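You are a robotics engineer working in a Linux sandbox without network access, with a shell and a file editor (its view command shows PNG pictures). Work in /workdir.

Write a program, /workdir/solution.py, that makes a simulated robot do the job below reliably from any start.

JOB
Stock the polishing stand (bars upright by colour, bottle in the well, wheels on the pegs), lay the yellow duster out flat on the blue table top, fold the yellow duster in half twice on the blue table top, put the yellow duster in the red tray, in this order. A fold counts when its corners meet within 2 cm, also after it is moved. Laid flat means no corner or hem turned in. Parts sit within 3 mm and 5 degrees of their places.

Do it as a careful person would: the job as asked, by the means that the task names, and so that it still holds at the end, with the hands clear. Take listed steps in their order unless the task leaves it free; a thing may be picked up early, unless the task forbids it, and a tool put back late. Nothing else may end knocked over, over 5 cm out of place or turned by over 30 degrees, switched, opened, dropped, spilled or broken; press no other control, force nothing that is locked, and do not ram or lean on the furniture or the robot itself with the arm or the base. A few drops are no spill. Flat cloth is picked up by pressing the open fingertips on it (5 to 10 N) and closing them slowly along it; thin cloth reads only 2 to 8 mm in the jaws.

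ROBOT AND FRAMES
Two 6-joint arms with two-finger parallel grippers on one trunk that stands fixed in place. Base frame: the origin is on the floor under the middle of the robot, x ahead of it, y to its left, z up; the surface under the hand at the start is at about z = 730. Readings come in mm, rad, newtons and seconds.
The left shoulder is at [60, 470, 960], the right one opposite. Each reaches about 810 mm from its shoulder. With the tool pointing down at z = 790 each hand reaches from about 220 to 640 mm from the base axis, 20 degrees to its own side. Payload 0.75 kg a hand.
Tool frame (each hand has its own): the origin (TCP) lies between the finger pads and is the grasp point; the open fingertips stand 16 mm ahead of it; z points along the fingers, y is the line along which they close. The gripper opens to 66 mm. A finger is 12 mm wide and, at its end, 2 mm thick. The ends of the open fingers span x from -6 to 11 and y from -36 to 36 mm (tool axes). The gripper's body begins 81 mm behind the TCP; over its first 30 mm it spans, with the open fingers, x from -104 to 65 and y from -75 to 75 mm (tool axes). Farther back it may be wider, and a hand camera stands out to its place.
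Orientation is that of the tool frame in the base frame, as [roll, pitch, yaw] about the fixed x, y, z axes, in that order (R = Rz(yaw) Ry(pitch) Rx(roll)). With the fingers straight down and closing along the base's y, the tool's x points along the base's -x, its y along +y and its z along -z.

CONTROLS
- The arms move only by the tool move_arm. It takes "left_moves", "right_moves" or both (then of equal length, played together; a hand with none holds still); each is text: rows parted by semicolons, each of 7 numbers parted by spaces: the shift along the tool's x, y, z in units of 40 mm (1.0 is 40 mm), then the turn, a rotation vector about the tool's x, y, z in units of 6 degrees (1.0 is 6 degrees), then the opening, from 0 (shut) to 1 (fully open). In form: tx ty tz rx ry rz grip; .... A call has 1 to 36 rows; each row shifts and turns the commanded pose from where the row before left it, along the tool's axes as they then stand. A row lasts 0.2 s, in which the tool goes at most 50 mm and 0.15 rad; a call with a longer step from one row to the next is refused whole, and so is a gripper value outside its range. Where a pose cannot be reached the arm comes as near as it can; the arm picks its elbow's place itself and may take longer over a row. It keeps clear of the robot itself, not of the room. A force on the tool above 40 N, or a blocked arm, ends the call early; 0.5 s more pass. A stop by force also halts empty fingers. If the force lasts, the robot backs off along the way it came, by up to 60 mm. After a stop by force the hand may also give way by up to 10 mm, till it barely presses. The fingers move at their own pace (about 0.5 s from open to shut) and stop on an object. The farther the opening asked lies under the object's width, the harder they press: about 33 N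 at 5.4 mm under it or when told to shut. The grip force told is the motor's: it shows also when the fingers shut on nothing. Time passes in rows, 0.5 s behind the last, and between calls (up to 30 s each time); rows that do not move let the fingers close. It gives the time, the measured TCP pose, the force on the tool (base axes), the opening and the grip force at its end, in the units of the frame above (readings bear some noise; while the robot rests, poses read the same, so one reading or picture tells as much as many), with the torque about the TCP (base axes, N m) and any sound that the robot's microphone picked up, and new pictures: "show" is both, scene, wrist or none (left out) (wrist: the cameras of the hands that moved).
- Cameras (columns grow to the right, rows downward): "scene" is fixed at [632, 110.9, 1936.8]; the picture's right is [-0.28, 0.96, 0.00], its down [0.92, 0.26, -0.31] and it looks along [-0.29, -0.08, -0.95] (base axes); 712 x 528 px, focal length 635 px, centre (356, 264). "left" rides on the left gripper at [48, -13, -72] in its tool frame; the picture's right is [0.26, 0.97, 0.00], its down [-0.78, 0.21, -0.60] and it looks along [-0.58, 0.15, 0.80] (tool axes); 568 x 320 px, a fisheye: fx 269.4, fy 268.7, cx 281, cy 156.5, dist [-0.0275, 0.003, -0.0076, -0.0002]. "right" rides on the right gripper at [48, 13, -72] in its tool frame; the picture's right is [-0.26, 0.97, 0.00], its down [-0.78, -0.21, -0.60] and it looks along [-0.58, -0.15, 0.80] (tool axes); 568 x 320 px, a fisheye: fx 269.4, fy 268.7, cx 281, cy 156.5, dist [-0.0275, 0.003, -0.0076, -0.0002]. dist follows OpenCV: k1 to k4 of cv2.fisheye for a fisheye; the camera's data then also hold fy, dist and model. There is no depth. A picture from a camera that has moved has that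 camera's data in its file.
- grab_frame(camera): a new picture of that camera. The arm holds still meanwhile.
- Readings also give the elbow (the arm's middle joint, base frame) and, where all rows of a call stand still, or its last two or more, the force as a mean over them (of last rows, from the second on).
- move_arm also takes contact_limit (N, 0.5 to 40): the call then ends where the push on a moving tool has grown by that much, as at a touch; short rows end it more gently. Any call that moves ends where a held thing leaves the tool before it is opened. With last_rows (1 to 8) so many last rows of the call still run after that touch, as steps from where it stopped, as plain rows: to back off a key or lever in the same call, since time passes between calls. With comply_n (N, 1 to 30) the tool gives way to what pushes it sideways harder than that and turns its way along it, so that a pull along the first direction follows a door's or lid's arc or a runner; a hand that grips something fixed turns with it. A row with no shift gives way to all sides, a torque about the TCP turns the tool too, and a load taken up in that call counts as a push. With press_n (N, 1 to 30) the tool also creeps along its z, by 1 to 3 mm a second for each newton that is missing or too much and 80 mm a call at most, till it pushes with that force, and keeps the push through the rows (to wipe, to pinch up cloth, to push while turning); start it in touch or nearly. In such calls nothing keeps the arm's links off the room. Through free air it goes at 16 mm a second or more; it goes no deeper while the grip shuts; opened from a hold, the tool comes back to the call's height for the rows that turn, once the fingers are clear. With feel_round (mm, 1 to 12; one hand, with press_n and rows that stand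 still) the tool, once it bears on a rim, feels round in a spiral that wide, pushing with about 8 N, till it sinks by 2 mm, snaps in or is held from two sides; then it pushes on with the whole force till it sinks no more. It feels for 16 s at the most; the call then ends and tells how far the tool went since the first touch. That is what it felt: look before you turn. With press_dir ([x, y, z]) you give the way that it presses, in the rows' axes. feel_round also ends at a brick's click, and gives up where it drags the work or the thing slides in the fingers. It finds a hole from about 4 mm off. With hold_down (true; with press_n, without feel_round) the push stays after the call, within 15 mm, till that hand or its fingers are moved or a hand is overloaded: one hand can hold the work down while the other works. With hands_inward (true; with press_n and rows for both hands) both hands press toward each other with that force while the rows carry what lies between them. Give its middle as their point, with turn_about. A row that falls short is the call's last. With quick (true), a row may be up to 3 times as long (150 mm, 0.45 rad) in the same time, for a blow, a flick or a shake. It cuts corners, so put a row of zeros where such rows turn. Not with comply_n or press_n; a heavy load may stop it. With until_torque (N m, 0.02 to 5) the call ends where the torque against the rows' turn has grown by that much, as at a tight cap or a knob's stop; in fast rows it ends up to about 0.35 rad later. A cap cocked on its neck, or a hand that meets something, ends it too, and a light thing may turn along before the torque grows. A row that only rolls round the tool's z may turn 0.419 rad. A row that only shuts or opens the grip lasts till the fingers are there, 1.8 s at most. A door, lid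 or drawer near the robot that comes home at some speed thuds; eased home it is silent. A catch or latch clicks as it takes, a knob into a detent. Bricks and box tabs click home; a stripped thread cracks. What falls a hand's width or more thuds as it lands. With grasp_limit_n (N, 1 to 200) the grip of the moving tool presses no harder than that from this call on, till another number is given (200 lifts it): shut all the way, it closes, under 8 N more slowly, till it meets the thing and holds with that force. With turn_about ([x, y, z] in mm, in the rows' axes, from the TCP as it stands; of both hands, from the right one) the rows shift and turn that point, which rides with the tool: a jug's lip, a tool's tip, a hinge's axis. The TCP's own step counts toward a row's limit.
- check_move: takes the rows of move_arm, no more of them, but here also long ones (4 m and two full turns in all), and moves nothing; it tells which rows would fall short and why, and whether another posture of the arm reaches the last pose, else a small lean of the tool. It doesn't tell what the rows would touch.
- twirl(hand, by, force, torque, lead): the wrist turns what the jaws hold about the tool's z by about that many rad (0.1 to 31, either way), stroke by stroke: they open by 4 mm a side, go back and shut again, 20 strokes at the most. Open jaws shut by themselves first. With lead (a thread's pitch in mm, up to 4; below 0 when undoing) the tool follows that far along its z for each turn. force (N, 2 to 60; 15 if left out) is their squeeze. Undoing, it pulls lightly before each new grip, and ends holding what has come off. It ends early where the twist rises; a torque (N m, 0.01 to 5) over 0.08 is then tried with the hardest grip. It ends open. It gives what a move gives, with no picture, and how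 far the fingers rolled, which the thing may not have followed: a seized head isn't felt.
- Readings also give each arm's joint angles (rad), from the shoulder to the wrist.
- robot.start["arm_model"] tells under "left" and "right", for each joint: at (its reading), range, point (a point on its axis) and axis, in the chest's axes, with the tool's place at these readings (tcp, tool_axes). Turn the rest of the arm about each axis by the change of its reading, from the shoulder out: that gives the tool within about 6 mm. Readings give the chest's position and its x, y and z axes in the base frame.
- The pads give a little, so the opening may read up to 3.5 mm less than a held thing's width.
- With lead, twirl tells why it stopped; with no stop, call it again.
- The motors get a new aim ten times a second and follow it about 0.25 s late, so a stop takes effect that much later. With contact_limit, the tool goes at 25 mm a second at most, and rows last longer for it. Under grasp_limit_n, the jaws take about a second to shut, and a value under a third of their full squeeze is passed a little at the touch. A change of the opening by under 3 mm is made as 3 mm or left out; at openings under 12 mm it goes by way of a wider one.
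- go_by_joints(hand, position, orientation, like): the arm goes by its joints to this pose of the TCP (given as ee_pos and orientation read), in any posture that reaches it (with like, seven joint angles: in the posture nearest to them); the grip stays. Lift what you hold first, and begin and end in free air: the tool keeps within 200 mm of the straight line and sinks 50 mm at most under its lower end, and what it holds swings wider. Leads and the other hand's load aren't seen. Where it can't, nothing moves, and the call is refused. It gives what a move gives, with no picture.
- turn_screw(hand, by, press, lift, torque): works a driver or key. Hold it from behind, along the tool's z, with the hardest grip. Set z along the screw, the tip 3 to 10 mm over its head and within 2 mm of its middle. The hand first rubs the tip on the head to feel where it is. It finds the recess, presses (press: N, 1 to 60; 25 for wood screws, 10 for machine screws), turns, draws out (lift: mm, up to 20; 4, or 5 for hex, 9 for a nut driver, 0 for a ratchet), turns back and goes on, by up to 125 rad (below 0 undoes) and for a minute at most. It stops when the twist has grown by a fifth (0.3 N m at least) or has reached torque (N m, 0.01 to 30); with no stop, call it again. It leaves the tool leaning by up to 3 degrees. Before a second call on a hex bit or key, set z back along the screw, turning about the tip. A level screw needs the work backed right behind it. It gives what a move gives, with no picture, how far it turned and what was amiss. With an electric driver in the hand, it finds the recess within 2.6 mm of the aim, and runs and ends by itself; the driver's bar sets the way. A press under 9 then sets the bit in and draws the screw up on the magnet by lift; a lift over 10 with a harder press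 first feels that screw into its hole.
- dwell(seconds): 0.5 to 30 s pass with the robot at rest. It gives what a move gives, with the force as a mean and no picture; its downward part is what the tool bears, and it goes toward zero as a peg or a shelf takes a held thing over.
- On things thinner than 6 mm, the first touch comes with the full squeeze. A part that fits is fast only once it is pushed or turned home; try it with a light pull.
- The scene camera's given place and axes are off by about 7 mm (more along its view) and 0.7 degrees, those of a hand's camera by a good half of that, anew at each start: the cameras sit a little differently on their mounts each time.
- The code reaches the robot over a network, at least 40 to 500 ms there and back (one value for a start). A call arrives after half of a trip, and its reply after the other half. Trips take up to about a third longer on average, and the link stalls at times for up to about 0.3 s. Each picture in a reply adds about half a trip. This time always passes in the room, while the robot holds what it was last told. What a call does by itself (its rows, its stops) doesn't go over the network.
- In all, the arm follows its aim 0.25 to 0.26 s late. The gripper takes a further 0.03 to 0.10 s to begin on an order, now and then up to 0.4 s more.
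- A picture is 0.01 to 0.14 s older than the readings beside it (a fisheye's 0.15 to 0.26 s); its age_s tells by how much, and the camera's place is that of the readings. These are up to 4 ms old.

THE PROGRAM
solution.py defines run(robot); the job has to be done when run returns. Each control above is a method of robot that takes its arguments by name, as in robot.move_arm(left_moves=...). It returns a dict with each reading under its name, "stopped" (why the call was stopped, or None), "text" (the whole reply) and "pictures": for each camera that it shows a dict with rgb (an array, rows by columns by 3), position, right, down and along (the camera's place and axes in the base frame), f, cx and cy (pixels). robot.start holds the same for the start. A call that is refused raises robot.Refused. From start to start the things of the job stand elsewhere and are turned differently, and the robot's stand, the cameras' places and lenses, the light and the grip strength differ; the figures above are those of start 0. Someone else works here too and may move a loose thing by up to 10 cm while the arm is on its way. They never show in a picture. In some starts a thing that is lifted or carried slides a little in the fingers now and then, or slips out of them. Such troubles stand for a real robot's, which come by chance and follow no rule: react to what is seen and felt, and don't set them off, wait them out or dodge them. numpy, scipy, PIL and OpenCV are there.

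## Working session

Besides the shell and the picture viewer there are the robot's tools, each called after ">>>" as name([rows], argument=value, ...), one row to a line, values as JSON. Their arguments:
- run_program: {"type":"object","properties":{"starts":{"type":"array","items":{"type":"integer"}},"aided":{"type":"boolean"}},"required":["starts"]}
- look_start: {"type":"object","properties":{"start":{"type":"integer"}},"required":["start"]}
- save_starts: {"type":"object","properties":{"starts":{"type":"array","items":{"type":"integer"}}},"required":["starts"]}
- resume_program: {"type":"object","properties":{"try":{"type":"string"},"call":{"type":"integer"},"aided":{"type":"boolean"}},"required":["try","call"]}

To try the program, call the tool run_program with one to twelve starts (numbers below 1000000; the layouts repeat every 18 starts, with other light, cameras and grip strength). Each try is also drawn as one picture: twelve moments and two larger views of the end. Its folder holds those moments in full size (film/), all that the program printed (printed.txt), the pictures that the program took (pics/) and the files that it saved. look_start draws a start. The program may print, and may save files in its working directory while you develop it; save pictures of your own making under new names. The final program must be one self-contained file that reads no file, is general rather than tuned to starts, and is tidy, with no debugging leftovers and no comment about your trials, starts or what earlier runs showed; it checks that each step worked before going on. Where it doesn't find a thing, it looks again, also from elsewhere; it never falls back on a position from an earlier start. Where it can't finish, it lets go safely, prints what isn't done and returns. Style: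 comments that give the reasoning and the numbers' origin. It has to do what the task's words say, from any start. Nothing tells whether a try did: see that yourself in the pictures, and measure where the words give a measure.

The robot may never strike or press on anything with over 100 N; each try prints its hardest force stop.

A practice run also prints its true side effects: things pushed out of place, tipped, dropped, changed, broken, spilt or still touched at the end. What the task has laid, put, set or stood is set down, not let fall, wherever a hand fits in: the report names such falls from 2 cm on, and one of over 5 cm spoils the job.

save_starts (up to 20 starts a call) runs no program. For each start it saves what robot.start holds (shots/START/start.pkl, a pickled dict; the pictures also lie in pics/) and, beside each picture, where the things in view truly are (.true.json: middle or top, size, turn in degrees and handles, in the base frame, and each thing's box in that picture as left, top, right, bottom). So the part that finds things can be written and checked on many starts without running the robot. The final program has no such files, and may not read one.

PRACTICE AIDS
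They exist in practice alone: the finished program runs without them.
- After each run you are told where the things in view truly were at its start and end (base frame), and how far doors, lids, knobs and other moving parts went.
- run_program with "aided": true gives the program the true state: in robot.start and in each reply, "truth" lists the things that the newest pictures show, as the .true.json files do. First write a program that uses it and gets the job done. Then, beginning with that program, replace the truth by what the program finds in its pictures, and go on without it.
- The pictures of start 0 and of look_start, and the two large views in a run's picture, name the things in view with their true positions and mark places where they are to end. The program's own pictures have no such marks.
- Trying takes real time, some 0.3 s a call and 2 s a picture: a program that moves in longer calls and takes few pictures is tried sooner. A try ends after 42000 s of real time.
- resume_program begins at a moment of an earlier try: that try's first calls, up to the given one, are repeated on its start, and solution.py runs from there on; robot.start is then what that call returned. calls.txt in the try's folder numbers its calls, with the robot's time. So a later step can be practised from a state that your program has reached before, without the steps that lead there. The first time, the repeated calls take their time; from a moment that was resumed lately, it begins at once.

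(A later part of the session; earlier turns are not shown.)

>>> resume_program(try="045_start0", call=280, aided=true)

```text
start 0: the program ran to its end; ended at 702 s after 15 calls; force stops 0; side effects: none; picture: runs/047_start0/film.png
truly, at the start (base frame, mm): compound bar middle [380.0, -221.0, 766.0], turned -118.0 degrees; compound bar middle [386.0, -277.0, 766.0], turned 44.0 degrees; compound bar middle [316.0, 28.0, 766.0], turned 109.0 degrees; felt wheel middle [332.0, -69.0, 739.0], turned 58.0 degrees; felt wheel middle [305.0, -216.0, 739.0], turned 76.0 degrees; felt wheel middle [303.0, -331.0, 739.0], turned 110.0 degrees; polish bottle middle [433.0, -381.0, 770.0], turned -48.0 degrees; yellow duster middle [505.0, 97.0, 750.0], its own corners [[527.0, 59.0, 731.0], [508.0, -37.0, 733.0], [458.0, 104.0, 799.0], [561.0, 197.0, 731.0]], 30% lying open; blue table top top [493.0, 80.0, 730.0], turned 90.0 degrees; red tray top [450.0, 375.0, 734.0], turned 90.0 degrees; red tray middle [450.0, 375.0, 742.0], turned -90.0 degrees
truly, at the end (base frame, mm): compound bar middle [562.0, -142.0, 774.0], turned -91.0 degrees; compound bar middle [563.0, -201.0, 774.0], turned 90.0 degrees; compound bar middle [563.0, -263.0, 774.0], turned 90.0 degrees; felt wheel middle [500.0, -146.0, 747.0], turned 20.0 degrees; felt wheel middle [500.0, -314.0, 747.0], turned 47.0 degrees; felt wheel middle [500.0, -230.0, 747.0], turned 88.0 degrees; polish bottle middle [561.0, -330.0, 778.0], turned -1.0 degrees; yellow duster middle [381.0, 147.0, 737.0], its own corners [[429.0, 50.0, 732.0], [448.0, 75.0, 738.0], [465.0, 105.0, 731.0], [442.0, 84.0, 731.0]], 28% lying open; blue table top top [493.0, 80.0, 730.0], turned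 90.0 degrees; red tray top [450.0, 375.0, 734.0], turned 90.0 degrees; brown spares box left lid wing middle [332.0, -685.0, 731.0], turned to 0.0 degrees (shut 90.0, open 0.0); white tray middle [192.0, 682.0, 740.0], turned 0.0 degrees; brown spares box lid middle [428.0, -688.0, 731.0], turned to 0.0 degrees (shut 90.0, open 0.0); brown spares box lid flap middle [428.0, -587.0, 731.0], turned to 0.0 degrees (shut 90.0, open 0.0); brown spares box left back ear middle [322.0, -795.0, 731.0], turned to 0.0 degrees (shut 90.0, open 0.0); clothes brush middle [202.0, 870.0, 778.0], turned 14.0 degrees
truly, parts that move: brown spares box left lid wing turns from 90 (shut) to 0 (open) degrees: 0 at the start, 0 to 0 on the way, 0 at the end; brown spares box lid turns from 90 (shut) to 0 (open) degrees: 0 at the start, 0 to 0 on the way, 0 at the end; brown spares box lid flap turns from 90 (shut) to 0 (open) degrees: 0 at the start, 0 to 0 on the way, 0 at the end; brown spares box left back ear turns from 90 (shut) to 0 (open) degrees: 0 at the start, 0 to 0 on the way, 0 at the end; brown spares box back wall turns from 90 (shut) to 0 (open) degrees: -0 at the start, -0 to -0 on the way, -0 at the end; brown spares box right lid wing turns from 90 (shut) to 0 (open) degrees: 0 at the start, 0 to 0 on the way, 0 at the end
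```

>>> resume_program(try="045_start0", call=280, aided=true)

```text
start 0: the program ran to its end; ended at 700 s after 15 calls; force stops 0; side effects: none; picture: runs/048_start0/film.png
truly, at the start (base frame, mm): compound bar middle [380.0, -221.0, 766.0], turned -118.0 degrees; compound bar middle [386.0, -277.0, 766.0], turned 44.0 degrees; compound bar middle [316.0, 28.0, 766.0], turned 109.0 degrees; felt wheel middle [332.0, -69.0, 739.0], turned 58.0 degrees; felt wheel middle [305.0, -216.0, 739.0], turned 76.0 degrees; felt wheel middle [303.0, -331.0, 739.0], turned 110.0 degrees; polish bottle middle [433.0, -381.0, 770.0], turned -48.0 degrees; yellow duster middle [505.0, 97.0, 750.0], its own corners [[527.0, 59.0, 731.0], [508.0, -37.0, 733.0], [458.0, 104.0, 799.0], [561.0, 197.0, 731.0]], 30% lying open; blue table top top [493.0, 80.0, 730.0], turned 90.0 degrees; red tray top [450.0, 375.0, 734.0], turned 90.0 degrees; red tray middle [450.0, 375.0, 742.0], turned -90.0 degrees
truly, at the end (base frame, mm): compound bar middle [562.0, -142.0, 774.0], turned -91.0 degrees; compound bar middle [563.0, -201.0, 774.0], turned 90.0 degrees; compound bar middle [563.0, -263.0, 774.0], turned 90.0 degrees; felt wheel middle [500.0, -146.0, 747.0], turned 20.0 degrees; felt wheel middle [500.0, -314.0, 747.0], turned 47.0 degrees; felt wheel middle [500.0, -230.0, 747.0], turned 88.0 degrees; polish bottle middle [561.0, -330.0, 778.0], turned -1.0 degrees; yellow duster middle [380.0, 105.0, 739.0], its own corners [[354.0, -39.0, 736.0], [472.0, 72.0, 734.0], [464.0, 76.0, 731.0], [334.0, 150.0, 731.0]], 35% lying open; blue table top top [493.0, 80.0, 730.0], turned 90.0 degrees; red tray top [450.0, 375.0, 734.0], turned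 90.0 degrees; brown spares box left lid wing middle [332.0, -685.0, 731.0], turned to 0.0 degrees (shut 90.0, open 0.0); white tray middle [192.0, 682.0, 740.0], turned 0.0 degrees; brown spares box lid middle [428.0, -688.0, 731.0], turned to 0.0 degrees (shut 90.0, open 0.0); brown spares box lid flap middle [428.0, -587.0, 731.0], turned to 0.0 degrees (shut 90.0, open 0.0); brown spares box left back ear middle [322.0, -795.0, 731.0], turned to 0.0 degrees (shut 90.0, open 0.0); clothes brush middle [202.0, 870.0, 778.0], turned 14.0 degrees
truly, parts that move: brown spares box left lid wing turns from 90 (shut) to 0 (open) degrees: 0 at the start, 0 to 0 on the way, 0 at the end; brown spares box lid turns from 90 (shut) to 0 (open) degrees: 0 at the start, 0 to 0 on the way, 0 at the end; brown spares box lid flap turns from 90 (shut) to 0 (open) degrees: 0 at the start, 0 to 0 on the way, 0 at the end; brown spares box left back ear turns from 90 (shut) to 0 (open) degrees: 0 at the start, 0 to 0 on the way, 0 at the end; brown spares box back wall turns from 90 (shut) to 0 (open) degrees: -0 at the start, -0 to -0 on the way, -0 at the end; brown spares box right lid wing turns from 90 (shut) to 0 (open) degrees: 0 at the start, 0 to 0 on the way, 0 at the end
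```

>>> resume_program(try="045_start0", call=280, aided=true)

```text
start 0: the program ran to its end; ended at 703 s after 15 calls; force stops 0; side effects: none; picture: runs/049_start0/film.png
truly, at the start (base frame, mm): compound bar middle [380.0, -221.0, 766.0], turned -118.0 degrees; compound bar middle [386.0, -277.0, 766.0], turned 44.0 degrees; compound bar middle [316.0, 28.0, 766.0], turned 109.0 degrees; felt wheel middle [332.0, -69.0, 739.0], turned 58.0 degrees; felt wheel middle [305.0, -216.0, 739.0], turned 76.0 degrees; felt wheel middle [303.0, -331.0, 739.0], turned 110.0 degrees; polish bottle middle [433.0, -381.0, 770.0], turned -48.0 degrees; yellow duster middle [505.0, 97.0, 750.0], its own corners [[527.0, 59.0, 731.0], [508.0, -37.0, 733.0], [458.0, 104.0, 799.0], [561.0, 197.0, 731.0]], 30% lying open; blue table top top [493.0, 80.0, 730.0], turned 90.0 degrees; red tray top [450.0, 375.0, 734.0], turned 90.0 degrees; red tray middle [450.0, 375.0, 742.0], turned -90.0 degrees
truly, at the end (base frame, mm): compound bar middle [562.0, -142.0, 774.0], turned -91.0 degrees; compound bar middle [563.0, -201.0, 774.0], turned 90.0 degrees; compound bar middle [563.0, -263.0, 774.0], turned 90.0 degrees; felt wheel middle [500.0, -146.0, 747.0], turned 20.0 degrees; felt wheel middle [500.0, -314.0, 747.0], turned 47.0 degrees; felt wheel middle [500.0, -230.0, 747.0], turned 88.0 degrees; polish bottle middle [561.0, -330.0, 778.0], turned -1.0 degrees; yellow duster middle [342.0, 129.0, 743.0], its own corners [[363.0, 26.0, 736.0], [391.0, 43.0, 734.0], [361.0, 51.0, 731.0], [353.0, 61.0, 731.0]], 22% lying open; blue table top top [493.0, 80.0, 730.0], turned 90.0 degrees; red tray top [450.0, 375.0, 734.0], turned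 90.0 degrees; brown spares box left lid wing middle [332.0, -685.0, 731.0], turned to 0.0 degrees (shut 90.0, open 0.0); white tray middle [192.0, 682.0, 740.0], turned 0.0 degrees; brown spares box lid middle [428.0, -688.0, 731.0], turned to 0.0 degrees (shut 90.0, open 0.0); brown spares box lid flap middle [428.0, -587.0, 731.0], turned to 0.0 degrees (shut 90.0, open 0.0); brown spares box left back ear middle [322.0, -795.0, 731.0], turned to 0.0 degrees (shut 90.0, open 0.0); clothes brush middle [202.0, 870.0, 778.0], turned 14.0 degrees
truly, parts that move: brown spares box left lid wing turns from 90 (shut) to 0 (open) degrees: 0 at the start, 0 to 0 on the way, 0 at the end; brown spares box lid turns from 90 (shut) to 0 (open) degrees: 0 at the start, 0 to 0 on the way, 0 at the end; brown spares box lid flap turns from 90 (shut) to 0 (open) degrees: 0 at the start, 0 to 0 on the way, 0 at the end; brown spares box left back ear turns from 90 (shut) to 0 (open) degrees: 0 at the start, 0 to 0 on the way, 0 at the end; brown spares box back wall turns from 90 (shut) to 0 (open) degrees: -0 at the start, -0 to -0 on the way, -0 at the end; brown spares box right lid wing turns from 90 (shut) to 0 (open) degrees: 0 at the start, 0 to 0 on the way, 0 at the end
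```

```bash
cd /workdir && cat > dev/fl.sh <<'E'
#!/bin/sh
for r in "$@"; do for d in /workdir/runs/$r*; do echo == ${d##*/}; awk '/FLAT|JOB/{f=1} f' $d/out.txt | grep -v "CHECKPOINT\|RECT\|File\|\^\|~\|pressed\|spot" | sed -E 's/^\[([0-9]+) [^]]*\]/\1/; s/ +/ /g; s/, /,/g; s/CLOTH //; s/sides \[[^]]*\]//; s/\(array.*//; s/pinched (left|right) \[[^]]*\] \[[^]]*\]/\1 w/' | cut -c1-130; done; done
E
chmod +x dev/fl.sh; dev/fl.sh 046 047 048 049; cat dev/raw.py | head -20; python3 dev/raw.py 4 2 046_start0:tag=pinched,hung,laid,fold2 2>&1 | tail -n 2
```

```text
== 046_start0
280 JOB scan(w,w.left,(400,-80),(400,240),8,0,-15,150); fold2(w,cloth,56); scan(w,w.left,(400,20),(400,240),6,0,-15,150)
281 start [[435,-57,6],[446,-50,10],[431,243,6],[438,231,1]]  top 27.00 open 0.51
281 no room [400. -80.]
281 no room [400. -34.3]
281 no room [400. 11.4]
297 left w 3.50
298 pinched! [[438,-41,6],[450,-24,6],[436,222,5],[442,212,1]]  top 42.00 open 0.44
300 hung! [[445,-26,2],[446,-56,28],[453,-15,14],[446,-16,2]]  top 156.00 open 0.09
302 laid [[442,61,7],[455,78,10],[466,88,1],[445,67,1]]  top 44.00 open 0.24
306 fold2 [[442,61,7],[455,78,10],[466,88,1],[445,67,1]]  top 31.00 open 0.27
306 GAPS {(1,0): 21,(2,0): 36,(2,1): 15,(3,0): 7,(3,1): 15,(3,2): 30} 
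306 no room [400. 20.]
== 047_start0
280 JOB fold2(w,cloth,66)
281 start [[435,-57,6],[446,-50,10],[431,243,6],[438,231,1]]  top 27.00 open 0.51
286 left w 8.60
287 pinched! [[440,-53,6],[449,-35,8],[436,210,5],[442,201,1]]  top 29.00 open 0.42
289 hung! [[419,21,1],[430,-36,9],[445,-2,25],[438,1,14]]  top 158.00 open 0.09
291 laid [[429,50,2],[448,75,8],[465,105,1],[442,84,1]]  top 42.00 open 0.25
295 fold2 [[429,50,2],[448,75,8],[465,105,1],[442,84,1]]  top 37.00 open 0.28
295 GAPS {(1,0): 31,(2,0): 66,(2,1): 34,(3,0): 36,(3,1): 11,(3,2): 31} 
== 048_start0
280 JOB fold2(w,cloth,46)
281 start [[435,-57,6],[446,-50,10],[431,243,6],[438,231,1]]  top 27.00 open 0.51
286 left w 2.20
287 pinched! [[436,-61,6],[447,-41,7],[435,222,5],[441,212,1]]  top 28.00 open 0.45
289 hung! [[386,-61,6],[445,-22,2],[453,32,19],[344,131,1]]  top 150.00 open 0.22
291 laid [[354,-38,6],[471,73,4],[464,76,1],[334,151,1]]  top 33.00 open 0.34
295 fold2 [[354,-39,6],[472,72,4],[464,76,1],[334,150,1]]  top 32.00 open 0.35
295 GAPS {(2,1): 9} 
== 049_start0
280 JOB fold2(w,cloth,56,18,L=175)
281 start [[435,-57,6],[446,-50,10],[431,243,6],[438,231,1]]  top 27.00 open 0.51
286 left w 6.10
287 pinched! [[384,-61,6],[399,-57,9],[409,227,5],[418,218,1]]  top 29.00 open 0.44
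289 hung! [[380,-91,12],[404,-83,32],[375,-61,19],[372,-60,8]]  top 195.00 open 0.13
291 laid [[363,27,6],[389,45,4],[361,52,1],[353,61,1]]  top 41.00 open 0.21
295 fold2 [[363,26,6],[391,43,4],[361,51,1],[353,61,1]]  top 35.00 open 0.22
295 GAPS {(1,0): 33,(2,0): 25,(2,1): 31,(3,0): 36,(3,1): 42,(3,2): 13} 
"""python3 dev/raw.py cols scale run:nums : raw pictures (scene cropped round the cloth)"""
import sys; sys.path.insert(0,'/workdir/dev')
from off import *
ims=[];labels=[]
for a in sys.argv[3:]:
    run,nums=a.split(':'); d=glob.glob('/workdir/runs/%s*'%run)[0]
    fs=sorted(glob.glob(d+'/v*.pkl')) if nums=='all' else [d+'/v%03d.pkl'%int(n) for n in nums.split(',')]
    for f in fs:
        v=load(f); labels.append(run+' '+f[-7:-4]); im=img(v)
        for t in v.truth or []:
            if t['name']=='yellow duster':
                for k,c in enumerate(t['own_corners']):
                    u=v.project(np.array(c)); dots(im,u,r=2); cv2.putText(im,str(k),(int(u[0])+4,int(u[1])-3),0,.4,(255,0,255),1)
        if v.name=='scene':
            tx,ty=v.d['given']['table'][:2]; u=v.project(np.array([380,ty,800.])).astype(int)
            x0=int(np.clip(u[0]-190,0,712-380)); y0=int(np.clip(u[1]-107,0,528-214)); im=cv2.resize(im[y0:y0+214,x0:x0+380],(568,320),interpolation=cv2.INTER_CUBIC)
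        ims.append(im)
show(ims,int(sys.argv[1]),float(sys.argv[2]),labels)
                                                                          ~~~^^^
ValueError: invalid literal for int() with base 10: 'tag=pinched'
```

```bash
cd /workdir && ls && wc -l src/*.py
```

```text
__pycache__
b.sh
build.py
dev
kin0.py
mont.py
pics
runs
shots
solution.py
src
src_old1
src_old2
src_old3
src_old4
src_old5
start0
v
zoom.py
   102 src/00_head.py
   218 src/10_arm.py
   220 src/20_vision.py
   301 src/30_world.py
   216 src/40_parts.py
    78 src/45_room.py
   320 src/50_stock.py
   188 src/55_cloth.py
   248 src/60_hands.py
   289 src/70_duster.py
    65 src/80_fold.py
  2245 total
```

```bash
cd /workdir && cat src/70_duster.py
```

```text
# ---------------------------------------------------------------- spreading the duster
#
# The duster keeps a crease wherever it is bent back sharply. So a corner that may be turned in is never
# pinched, and the piece in the jaws, which can't turn over, always goes in front when the duster is laid.

X, Y = np.eye(2)
# A hem is pinched with one finger on the bare table, so that no strip is left over that could turn under.
HEM_DEPTH, HEM_END = SPAN / 2 - 3.5, 15.0
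HANG = SIDE - 14                        # of the duster below two such pinches
TIP_DEPTH, TIP_SPAN = 70.0, 50.0        # a tip that may be anything is pinched this far in
TRAIL = SIDE * 2 ** 0.5 - TIP_DEPTH     # what hangs below such a pinch
ANY_TURN = range(-90, 90, 18)
LONG_GRIP = 185.0
TOE = 15 * DEG                          # bows the hanging duster so that its lower corners point away from the robot


class Spreader(Pincher):
    true_hem = X                        # the direction from the hem that the last lay left free, into the duster

    @property
    def lane(self):
        """From where to where along y the table is free between stand and tray."""
        return self.stand(box_points(*STAND_BOX))[:, 1].max(), self.tray(TRAY)[:, 1].min()

    @property
    def bed(self):
        """The middle of the duster's place: in that lane, as near as platform and table allow."""
        near = max(PLATFORM_X + 84, self.table.p[0] - TABLE_HALF[0] + 20)
        # The right arm runs out of reach when the table stands far to the left, so keep to the stand's side.
        return np.array([near + SIDE / 2, min(self.lane[0] + SIDE / 2 + 34, np.mean(self.lane))])

    @property
    def farthest(self):
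        """How far ahead the fingertips may go, for the rails on the wall."""
        return self.table.p[0] + TABLE_HALF[0] - 46

    def duster(self, height=2.0):
        """The duster's outline in a new picture from above."""
        for _ in range(3):
            view = self.look()
            cloth = cloth_in(view, height)
            if cloth:
                self.find_tray(view)
                return cloth
        raise Lost

    def within_reach(self, middle, apart, toe=0.0):
        """Whether both hands, side by side, can hold the duster so far apart about this point."""
        columns, body = self.obstacles(), hand_points(8)
        return all(any(arm.room(pose) > 0.08 and columns.clearance(pose(body)) > 10 and pose(HAND_BODY)[:, 2].min() > TABLE_Z + 15
                       for pose in reaching(arm, middle + side * apart / 2 * np.r_[Y, 0], -side * np.pi / 2,
                                            least_lean(apart), self.rolls[arm.name] - side * toe))
                   for arm, side in zip(self.arms, (1, -1)))

    def hem_grip(self, cloth, hem, exact, deeper=0.0, away=False):
        """Both hands' poses as far apart on a hem as they can get, or None. With the hands side by side the
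        hem faces the robot, or else `away` from it. An `exact` grip has both corners with the ridges along the hem."""
        stations = [HEM_END, hem.length - HEM_END]
        if not exact:
            stations += [station for trim in (20, 45, 70) for station in (HEM_END + trim, hem.length - HEM_END - trim)
                         if hem.length - trim > LONG_GRIP + 2 * HEM_END]
        options, grips = {}, []
        for arm, station in itertools.product(self.arms, stations):
            at_corner = station < 30 or hem.whole and station > hem.length - 30
            spot = cloth.nearest(hem.start + station * hem.way) + (HEM_DEPTH + deeper) * hem.inward
            turns = (-10, 0, 10) if exact else (-10, 0, 10, 80, 90, 100) if at_corner else (-20, -10, 0, 10, 20, 70, 90, 110)
            options[arm, station] = self.pinch_options(arm, spot, hem.way, turns, SPAN)
        for left, right in itertools.permutations(stations, 2):
            if (abs(left - right) > min(LONG_GRIP, hem.length - 2 * HEM_END - 1)
                    and (cross(hem.inward, hem.way) * (left - right) < 0) == away):
                pair = self.best_pair(options[self.left, left], options[self.right, right])
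                if pair:
                    grips.append((pair[0] - abs(left - right) / 20, *pair[1:]))
        return min(grips, key=lambda grip: grip[0])[1:] if grips else None

    def take_hem(self, hem, grip):
        """Pinch a hem. Returns how far apart to hold the hands, the y for their middle that keeps the duster
        in its lane, and how long it hangs."""
        note("HEM", hem.start, hem.end, hem.chance, hem.doubt)
        apart = self.pinch_both(*grip) - 5
        spare = max(0.0, SIDE - 2 * HEM_END - apart)        # of the held hem, beyond the second hand
        corner_right = norm(tips(self.right)[:2] - hem.start) < hem.length / 2
        self.true_hem = X if spare > 0.8 * SIDE or hem.whole else Y if corner_right else -Y
        return apart, self.bed[1] - spare * (0.45 if corner_right else 0.0), np.hypot(HANG, 0.7 * spare)

    def fling(self, points, apart, toe=0.0):
        """Lift what both hands hold to the first of the points, take it through the others and let go."""
        here, start = (tips(self.left) + tips(self.right))[:2] / 2, points[0]
        via = at((2 * here + start[:2]) / 3, 0.5 * (start[2] - TABLE_Z))
        self.carry_both([via, start - 45 * UP, start], apart, toe=toe, fling=points[1:])
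        cloth_truth(self, "laid")
        self.let_go(*self.arms)

    def lay_back(self, hem, grip):
        """Take the duster by a hem that faces the robot, and lay it on its place from the far edge to the near one."""
        apart, y, length = self.take_hem(hem, grip)
        end, toe = np.array([self.bed[0] - SIDE / 2 + 18, y]), TOE * (apart > LONG_GRIP)
        run = min(265.0, self.farthest - 70 - end[0])
        while run > 200 and not self.within_reach(at(end + run * X, length + 40), apart, toe):
            run -= 5
        note("run", run, apart)
        self.fling(flinging(end, X, run - 230, run, length), apart, toe)

    def lay_forward(self, hem, grip, away):
        """Take the duster by a hem and lay it so that the opposite hem lies before the robot.

        If the held hem faces the robot, this turns the duster over, and that hem is laid back on top of it.
        """
        apart, y, length = self.take_hem(hem, grip)
        end = np.array([self.bed[0] + SIDE / 2, y])
        start = max(0.0, end[0] - self.farthest + 30)
        while start < 80 and not self.within_reach(at(end - start * X, length + 40), apart):
            start += 5
        points = flinging(end, -X, start, 205, length)
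        limit = end[0] - (0 if away else 95)
        while len(points) > 5 and not (points[-1][0] <= limit and self.within_reach(points[-1], apart)
                                       and self.within_reach(at(points[-1], 14), apart) | (not away)):
            points.pop()
        x, height = points[-1][0], points[-1][2] - TABLE_Z
        rest = [(x, 14)] if away else [(x, 0.7 * height), (x - 20, 0.4 * height), (x - 55, 26), (x - 80, 13)]
        note("run", start, apart, x, height)
        if height > 14:
            points += list(paced([points[-1], *(at((x, y), height) for x, height in rest)], 24))[1:]
        self.true_hem = X
        self.fling(points, apart)

    def facing(self, cloth, hem):
        """The turn, and the place for the duster's middle, that bring a hem before both hands; or None."""
        angle = -angle_of(hem.inward)
        outline, ends = ((points - cloth.middle) @ rot_z(angle)[:2, :2].T for points in (cloth.outline, np.array([hem.start, hem.end])))
        near = self.bed[0] - SIDE / 2 + 8 if hem.length > LONG_GRIP else PLATFORM_X + 135     # close hands lean apart
        goal = np.array([min(near - ends[0, 0], self.farthest + 10 - outline[:, 0].max()), self.lane[0] + 28 - outline[:, 1].min()])
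        reach = norm(goal + ends - self.right.shoulder[:2]).min()
        fits = goal[1] + outline[:, 1].max() < self.lane[1] + 10 and reach < 665 and abs(angle) < 75 * DEG    # more crumples it
        return (angle, goal) if fits and (abs(angle) > 10 * DEG or norm(goal - cloth.middle) > 12) else None

    def slide(self, cloth, angle, goal):
        """Press both open fingertips on the duster's middle, and turn and shift it on the table."""
        arm, parts = self.left, eased(max(abs(angle) / 0.1, norm(goal - cloth.middle) / 8))
        heading = bearing(arm, (goal + cloth.middle) / 2) - angle / 2
        for lean in np.arange(0, 37, 9) * DEG:
            path = [tips_at(at(cloth.middle + part * (goal - cloth.middle), 0), heading + part * angle, lean) for part in [0, *parts]]
            if min(arm.room(pose) for pose in [hovering(path[0], 75), *path]) > 0.02:
                break
        note("SLIDE", angle / DEG, cloth.middle, goal)
        self.touch(arm, path[0], FULL_OPEN, 4)
        self.stroke(arm, [pose.raised(tips(arm)[2] - TABLE_Z) for pose in path[1:]], FULL_OPEN, 4)
        self.go(arm, hovering(arm.pose, FLIGHT), speed=15)
        self.true_hem = X

    def trail(self, cloth, variant):
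        """Hang the duster from a point near one of its tips, which untangles it, and lay it out from there."""
        corners = sorted(cloth.corners(), key=lambda corner: -norm(corner.point - cloth.middle) - 60 * corner.chance)
        # It folds most easily along its threads, and those run with the hems.
        spots = [(corner.inside(TIP_DEPTH), -corner.inward, corner.legs if corner.clean else [corner.inward, left_of(corner.inward)])
                 for corner in corners[:3]] + [(cloth.middle, X, [X, Y])]
        spots = spots[variant % len(spots):] + spots
        for arm, (spot, out, ways) in itertools.product(self.arms, spots):
            options = [option for way in ways for option in self.pinch_options(arm, spot, way, (-10, 0, 10), TIP_SPAN)]
            if options:
                break
        # The tip is to go in front, and the wrist has to be able to turn it there.
        turn = self.trail_course() - angle_of(out)
        pose = min(options, key=lambda option: option[0] + abs(wrap(heading_of(option[1]) + turn + 45 * DEG)), default=(0, None))[1]
        self.pinch(arm, pose, TIP_SPAN)
        if arm is self.left:
            self.lay_trail(-45 * DEG + np.clip(wrap(heading_of(pose) + turn + 45 * DEG), -0.8, 0.8))
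        else:                           # only fetch it
            self.carry(arm, [tips(arm) + 380 * UP, at(self.bed - (60, 60), 380)])

    def trail_course(self):
        return max(42 * DEG, np.arccos(min(1.0, (self.farthest - 75 - PLATFORM_X - 130) / TRAIL)))

    def lay_trail(self, heading):
        """Lay what the left hand holds from the near right to the far left. What hangs lowest is always one of
        the duster's own corners, and that comes to lie before both hands."""
        arm, way = self.left, rot_z(self.trail_course())[:2, 0]
        end = np.array([PLATFORM_X + 130, self.bed[1] - 145]) + TRAIL * way
        start, *points = flinging(end, -way, TRAIL - 240, TRAIL - 10, TRAIL + 15)
        self.carry(arm, [at(tips(arm), max(200, tips(arm)[2] - TABLE_Z)), start - 40 * UP, start], heading, fling=points)
        self.let_go(arm)
        self.true_hem = X

    def iron(self, cloth, corners):
        """Open corners that are turned onto the duster: one fingertip pins it, the other strokes outward."""
        middle = cloth.quad().mean(0)
        for corner in corners:
            out, short = unit(corner - middle), norm(cloth.nearest(corner) - corner)
            pin = corner - (2 * short + 17) * out           # the corner's tip lies twice as far in as its fold
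            options = [(*option, arm) for arm in self.arms
                       for option in self.pinch_options(arm, pin + 25 * out, left_of(out), (-30, -15, 0, 15, 30), 64)]
            note("IRON", corner, short, len(options))
            if options:
                _, pose, arm = min(options, key=lambda option: option[0])
                way = pose.R[:, 1] * np.sign(pose.R[:2, 1] @ out)
                R = rot(2.5 * DEG * np.cross(way, UP)) @ pose.R      # so that the pinning finger bears the load
                self.touch(arm, Pose(at(pin + 10 * out, 0) - 10 * way - R @ PINCH, R), 14, 5)
                widths = np.arange(19, 65, 5.0)
                self.stroke(arm, [arm.pose.moved(way * (width - 14) / 2) for width in widths], widths, 5)
                self.go(arm, hovering(arm.pose, FLIGHT), speed=15)
                self.park(arm)

    def put_down(self, arm):
        """Lay what one hand holds on the duster's place, clear of stand and tray, and let go."""
        end = self.bed - (SIDE / 2 - 30, 95)
        try:
            if holding(arm) and tips(arm)[2] > TABLE_Z + 60:
                if arm is self.left:
                    return self.lay_trail(None)
                self.carry(arm, [at(end + step * X, height) for step, height in ((190, 300), (120, 220), (20, 60), (0, 12))],
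                           heading_of(arm.pose))
        except Lost:
            pass
        self.let_go(arm)

    def release(self):
        """Put down whatever the hands hold, and take them out of the picture. The left has more reach and goes last."""
        if holding(self.left) and self.right.width < 16:
            self.let_go(self.right)
            self.park(self.right)
        for arm in sorted(self.arms, key=holding):
            if arm.width < 16:
                self.put_down(arm)
            self.park(arm)

    def next_move(self, cloth, done):
        """A letter for the move that the duster needs next, and that move. `done` has the letters so far:
        Trail, Walk along a part of a hem, Lay by a whole hem, Forward, Over, Iron, Rotate, and ! where one failed."""
        failures = done[-6:].count("!")
        lays = "".join(letter for letter in done.split("T")[-1] if letter in "WLFO!")
        share, deeper = cloth.area / SIDE ** 2, 3.0 * (failures % 3)
        # A duster that lies double passes for a smaller one, and a lay by its corners only clamps the layers.
        if not done or done.endswith("L") and share < 0.74 or len(lays) >= (4 if share < 0.6 else 12):
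            return "T", lambda: self.trail(cloth, failures)
        stubborn = lays.endswith("LL") and share > 0.8
        if (share > 0.85 or lays.endswith(("O", "F"))) and not done.endswith("II"):
            # Corners that were held end on top. Those that trailed end below, where ironing only sets the crease.
            corners = [corner for corner, short in zip(cloth.quad(), cloth.shortfalls()) if BLUNT <= short < 45
                       and (corner[0] < cloth.middle[0] or stubborn and "O" in lays)]
            if corners and not done.endswith("I") or corners and lays.endswith("O"):
                return "I", lambda: self.iron(cloth, corners)
        hems = [hem for hem in cloth.hems() if hem.chance > 0.2 and (lays or not hem.whole or hem.doubt < 3)]
        if lays and share < (0.93 if lays.endswith("W") else 0.8):
            hems = [hem for hem in hems if hem.inward @ self.true_hem > 0.5] or hems
        for whole in (True, False):
            chosen = sorted((hem for hem in hems if hem.whole == whole), key=lambda hem: max(hem.doubt, 2.5)
                            - min(hem.length, SIDE - 10) / 12 - hem.inward @ self.true_hem - hem.chance)
            for hem in chosen:
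                for away, exact in itertools.product((False, True), (True, False) if whole else (False,)):
                    grip = self.hem_grip(cloth, hem, exact, deeper, away) if whole or not away else None
                    if grip and (away or whole and stubborn):
                        return "F" if away else "O", lambda: self.lay_forward(hem, grip, away)
                    if grip:
                        return "L" if whole else "W", lambda: self.lay_back(hem, grip)
                    move = self.facing(cloth, hem) if whole and not exact and hem.inward[0] > 0.8 and not done.endswith("R") else None
                    if move:
                        return "R", lambda: self.slide(cloth, *move)
        for hem in chosen if not done.endswith("RR") else ():
            move = self.facing(cloth, hem)
            if move:
                return "R", lambda: self.slide(cloth, *move)
        return "T", lambda: self.trail(cloth, failures)

    def spread(self, rounds=40):
        """Lay the duster out flat. Returns its outline.

        Trailed, it shows a corner with a stretch of its hems. Held there and at a point of one hem, it hangs
        with that corner's other hem free, and so that shows whole when it is laid. By that it is laid out.
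        """
        done = ""
        for _ in range(rounds):
            try:
                cloth = self.duster()
                cloth_truth(self, "SPREAD?")
                note("RECT", cloth.frame()[2], cloth.shortfalls(), cloth.area ** .5, [(round(float(k.doubt), 1), round(float(k.chance), 1)) for k in cloth.corners() if k.doubt < 4.5],
                     [(round(h.length), h.whole) for h in cloth.hems()])
                self.done = done
                checkpoint(self)
                if cloth.flat():
                    return cloth
                letter, move = self.next_move(cloth, done)
                done += letter
                note("DOING", done)
                move()
            except Lost:
                done += "!"
                note("LOST", done, [l.split(", in ")[1] for l in traceback.format_exc().split("\n") if ", in " in l][1:])
            self.release()
        raise Failed("the duster is not laid out flat")
```

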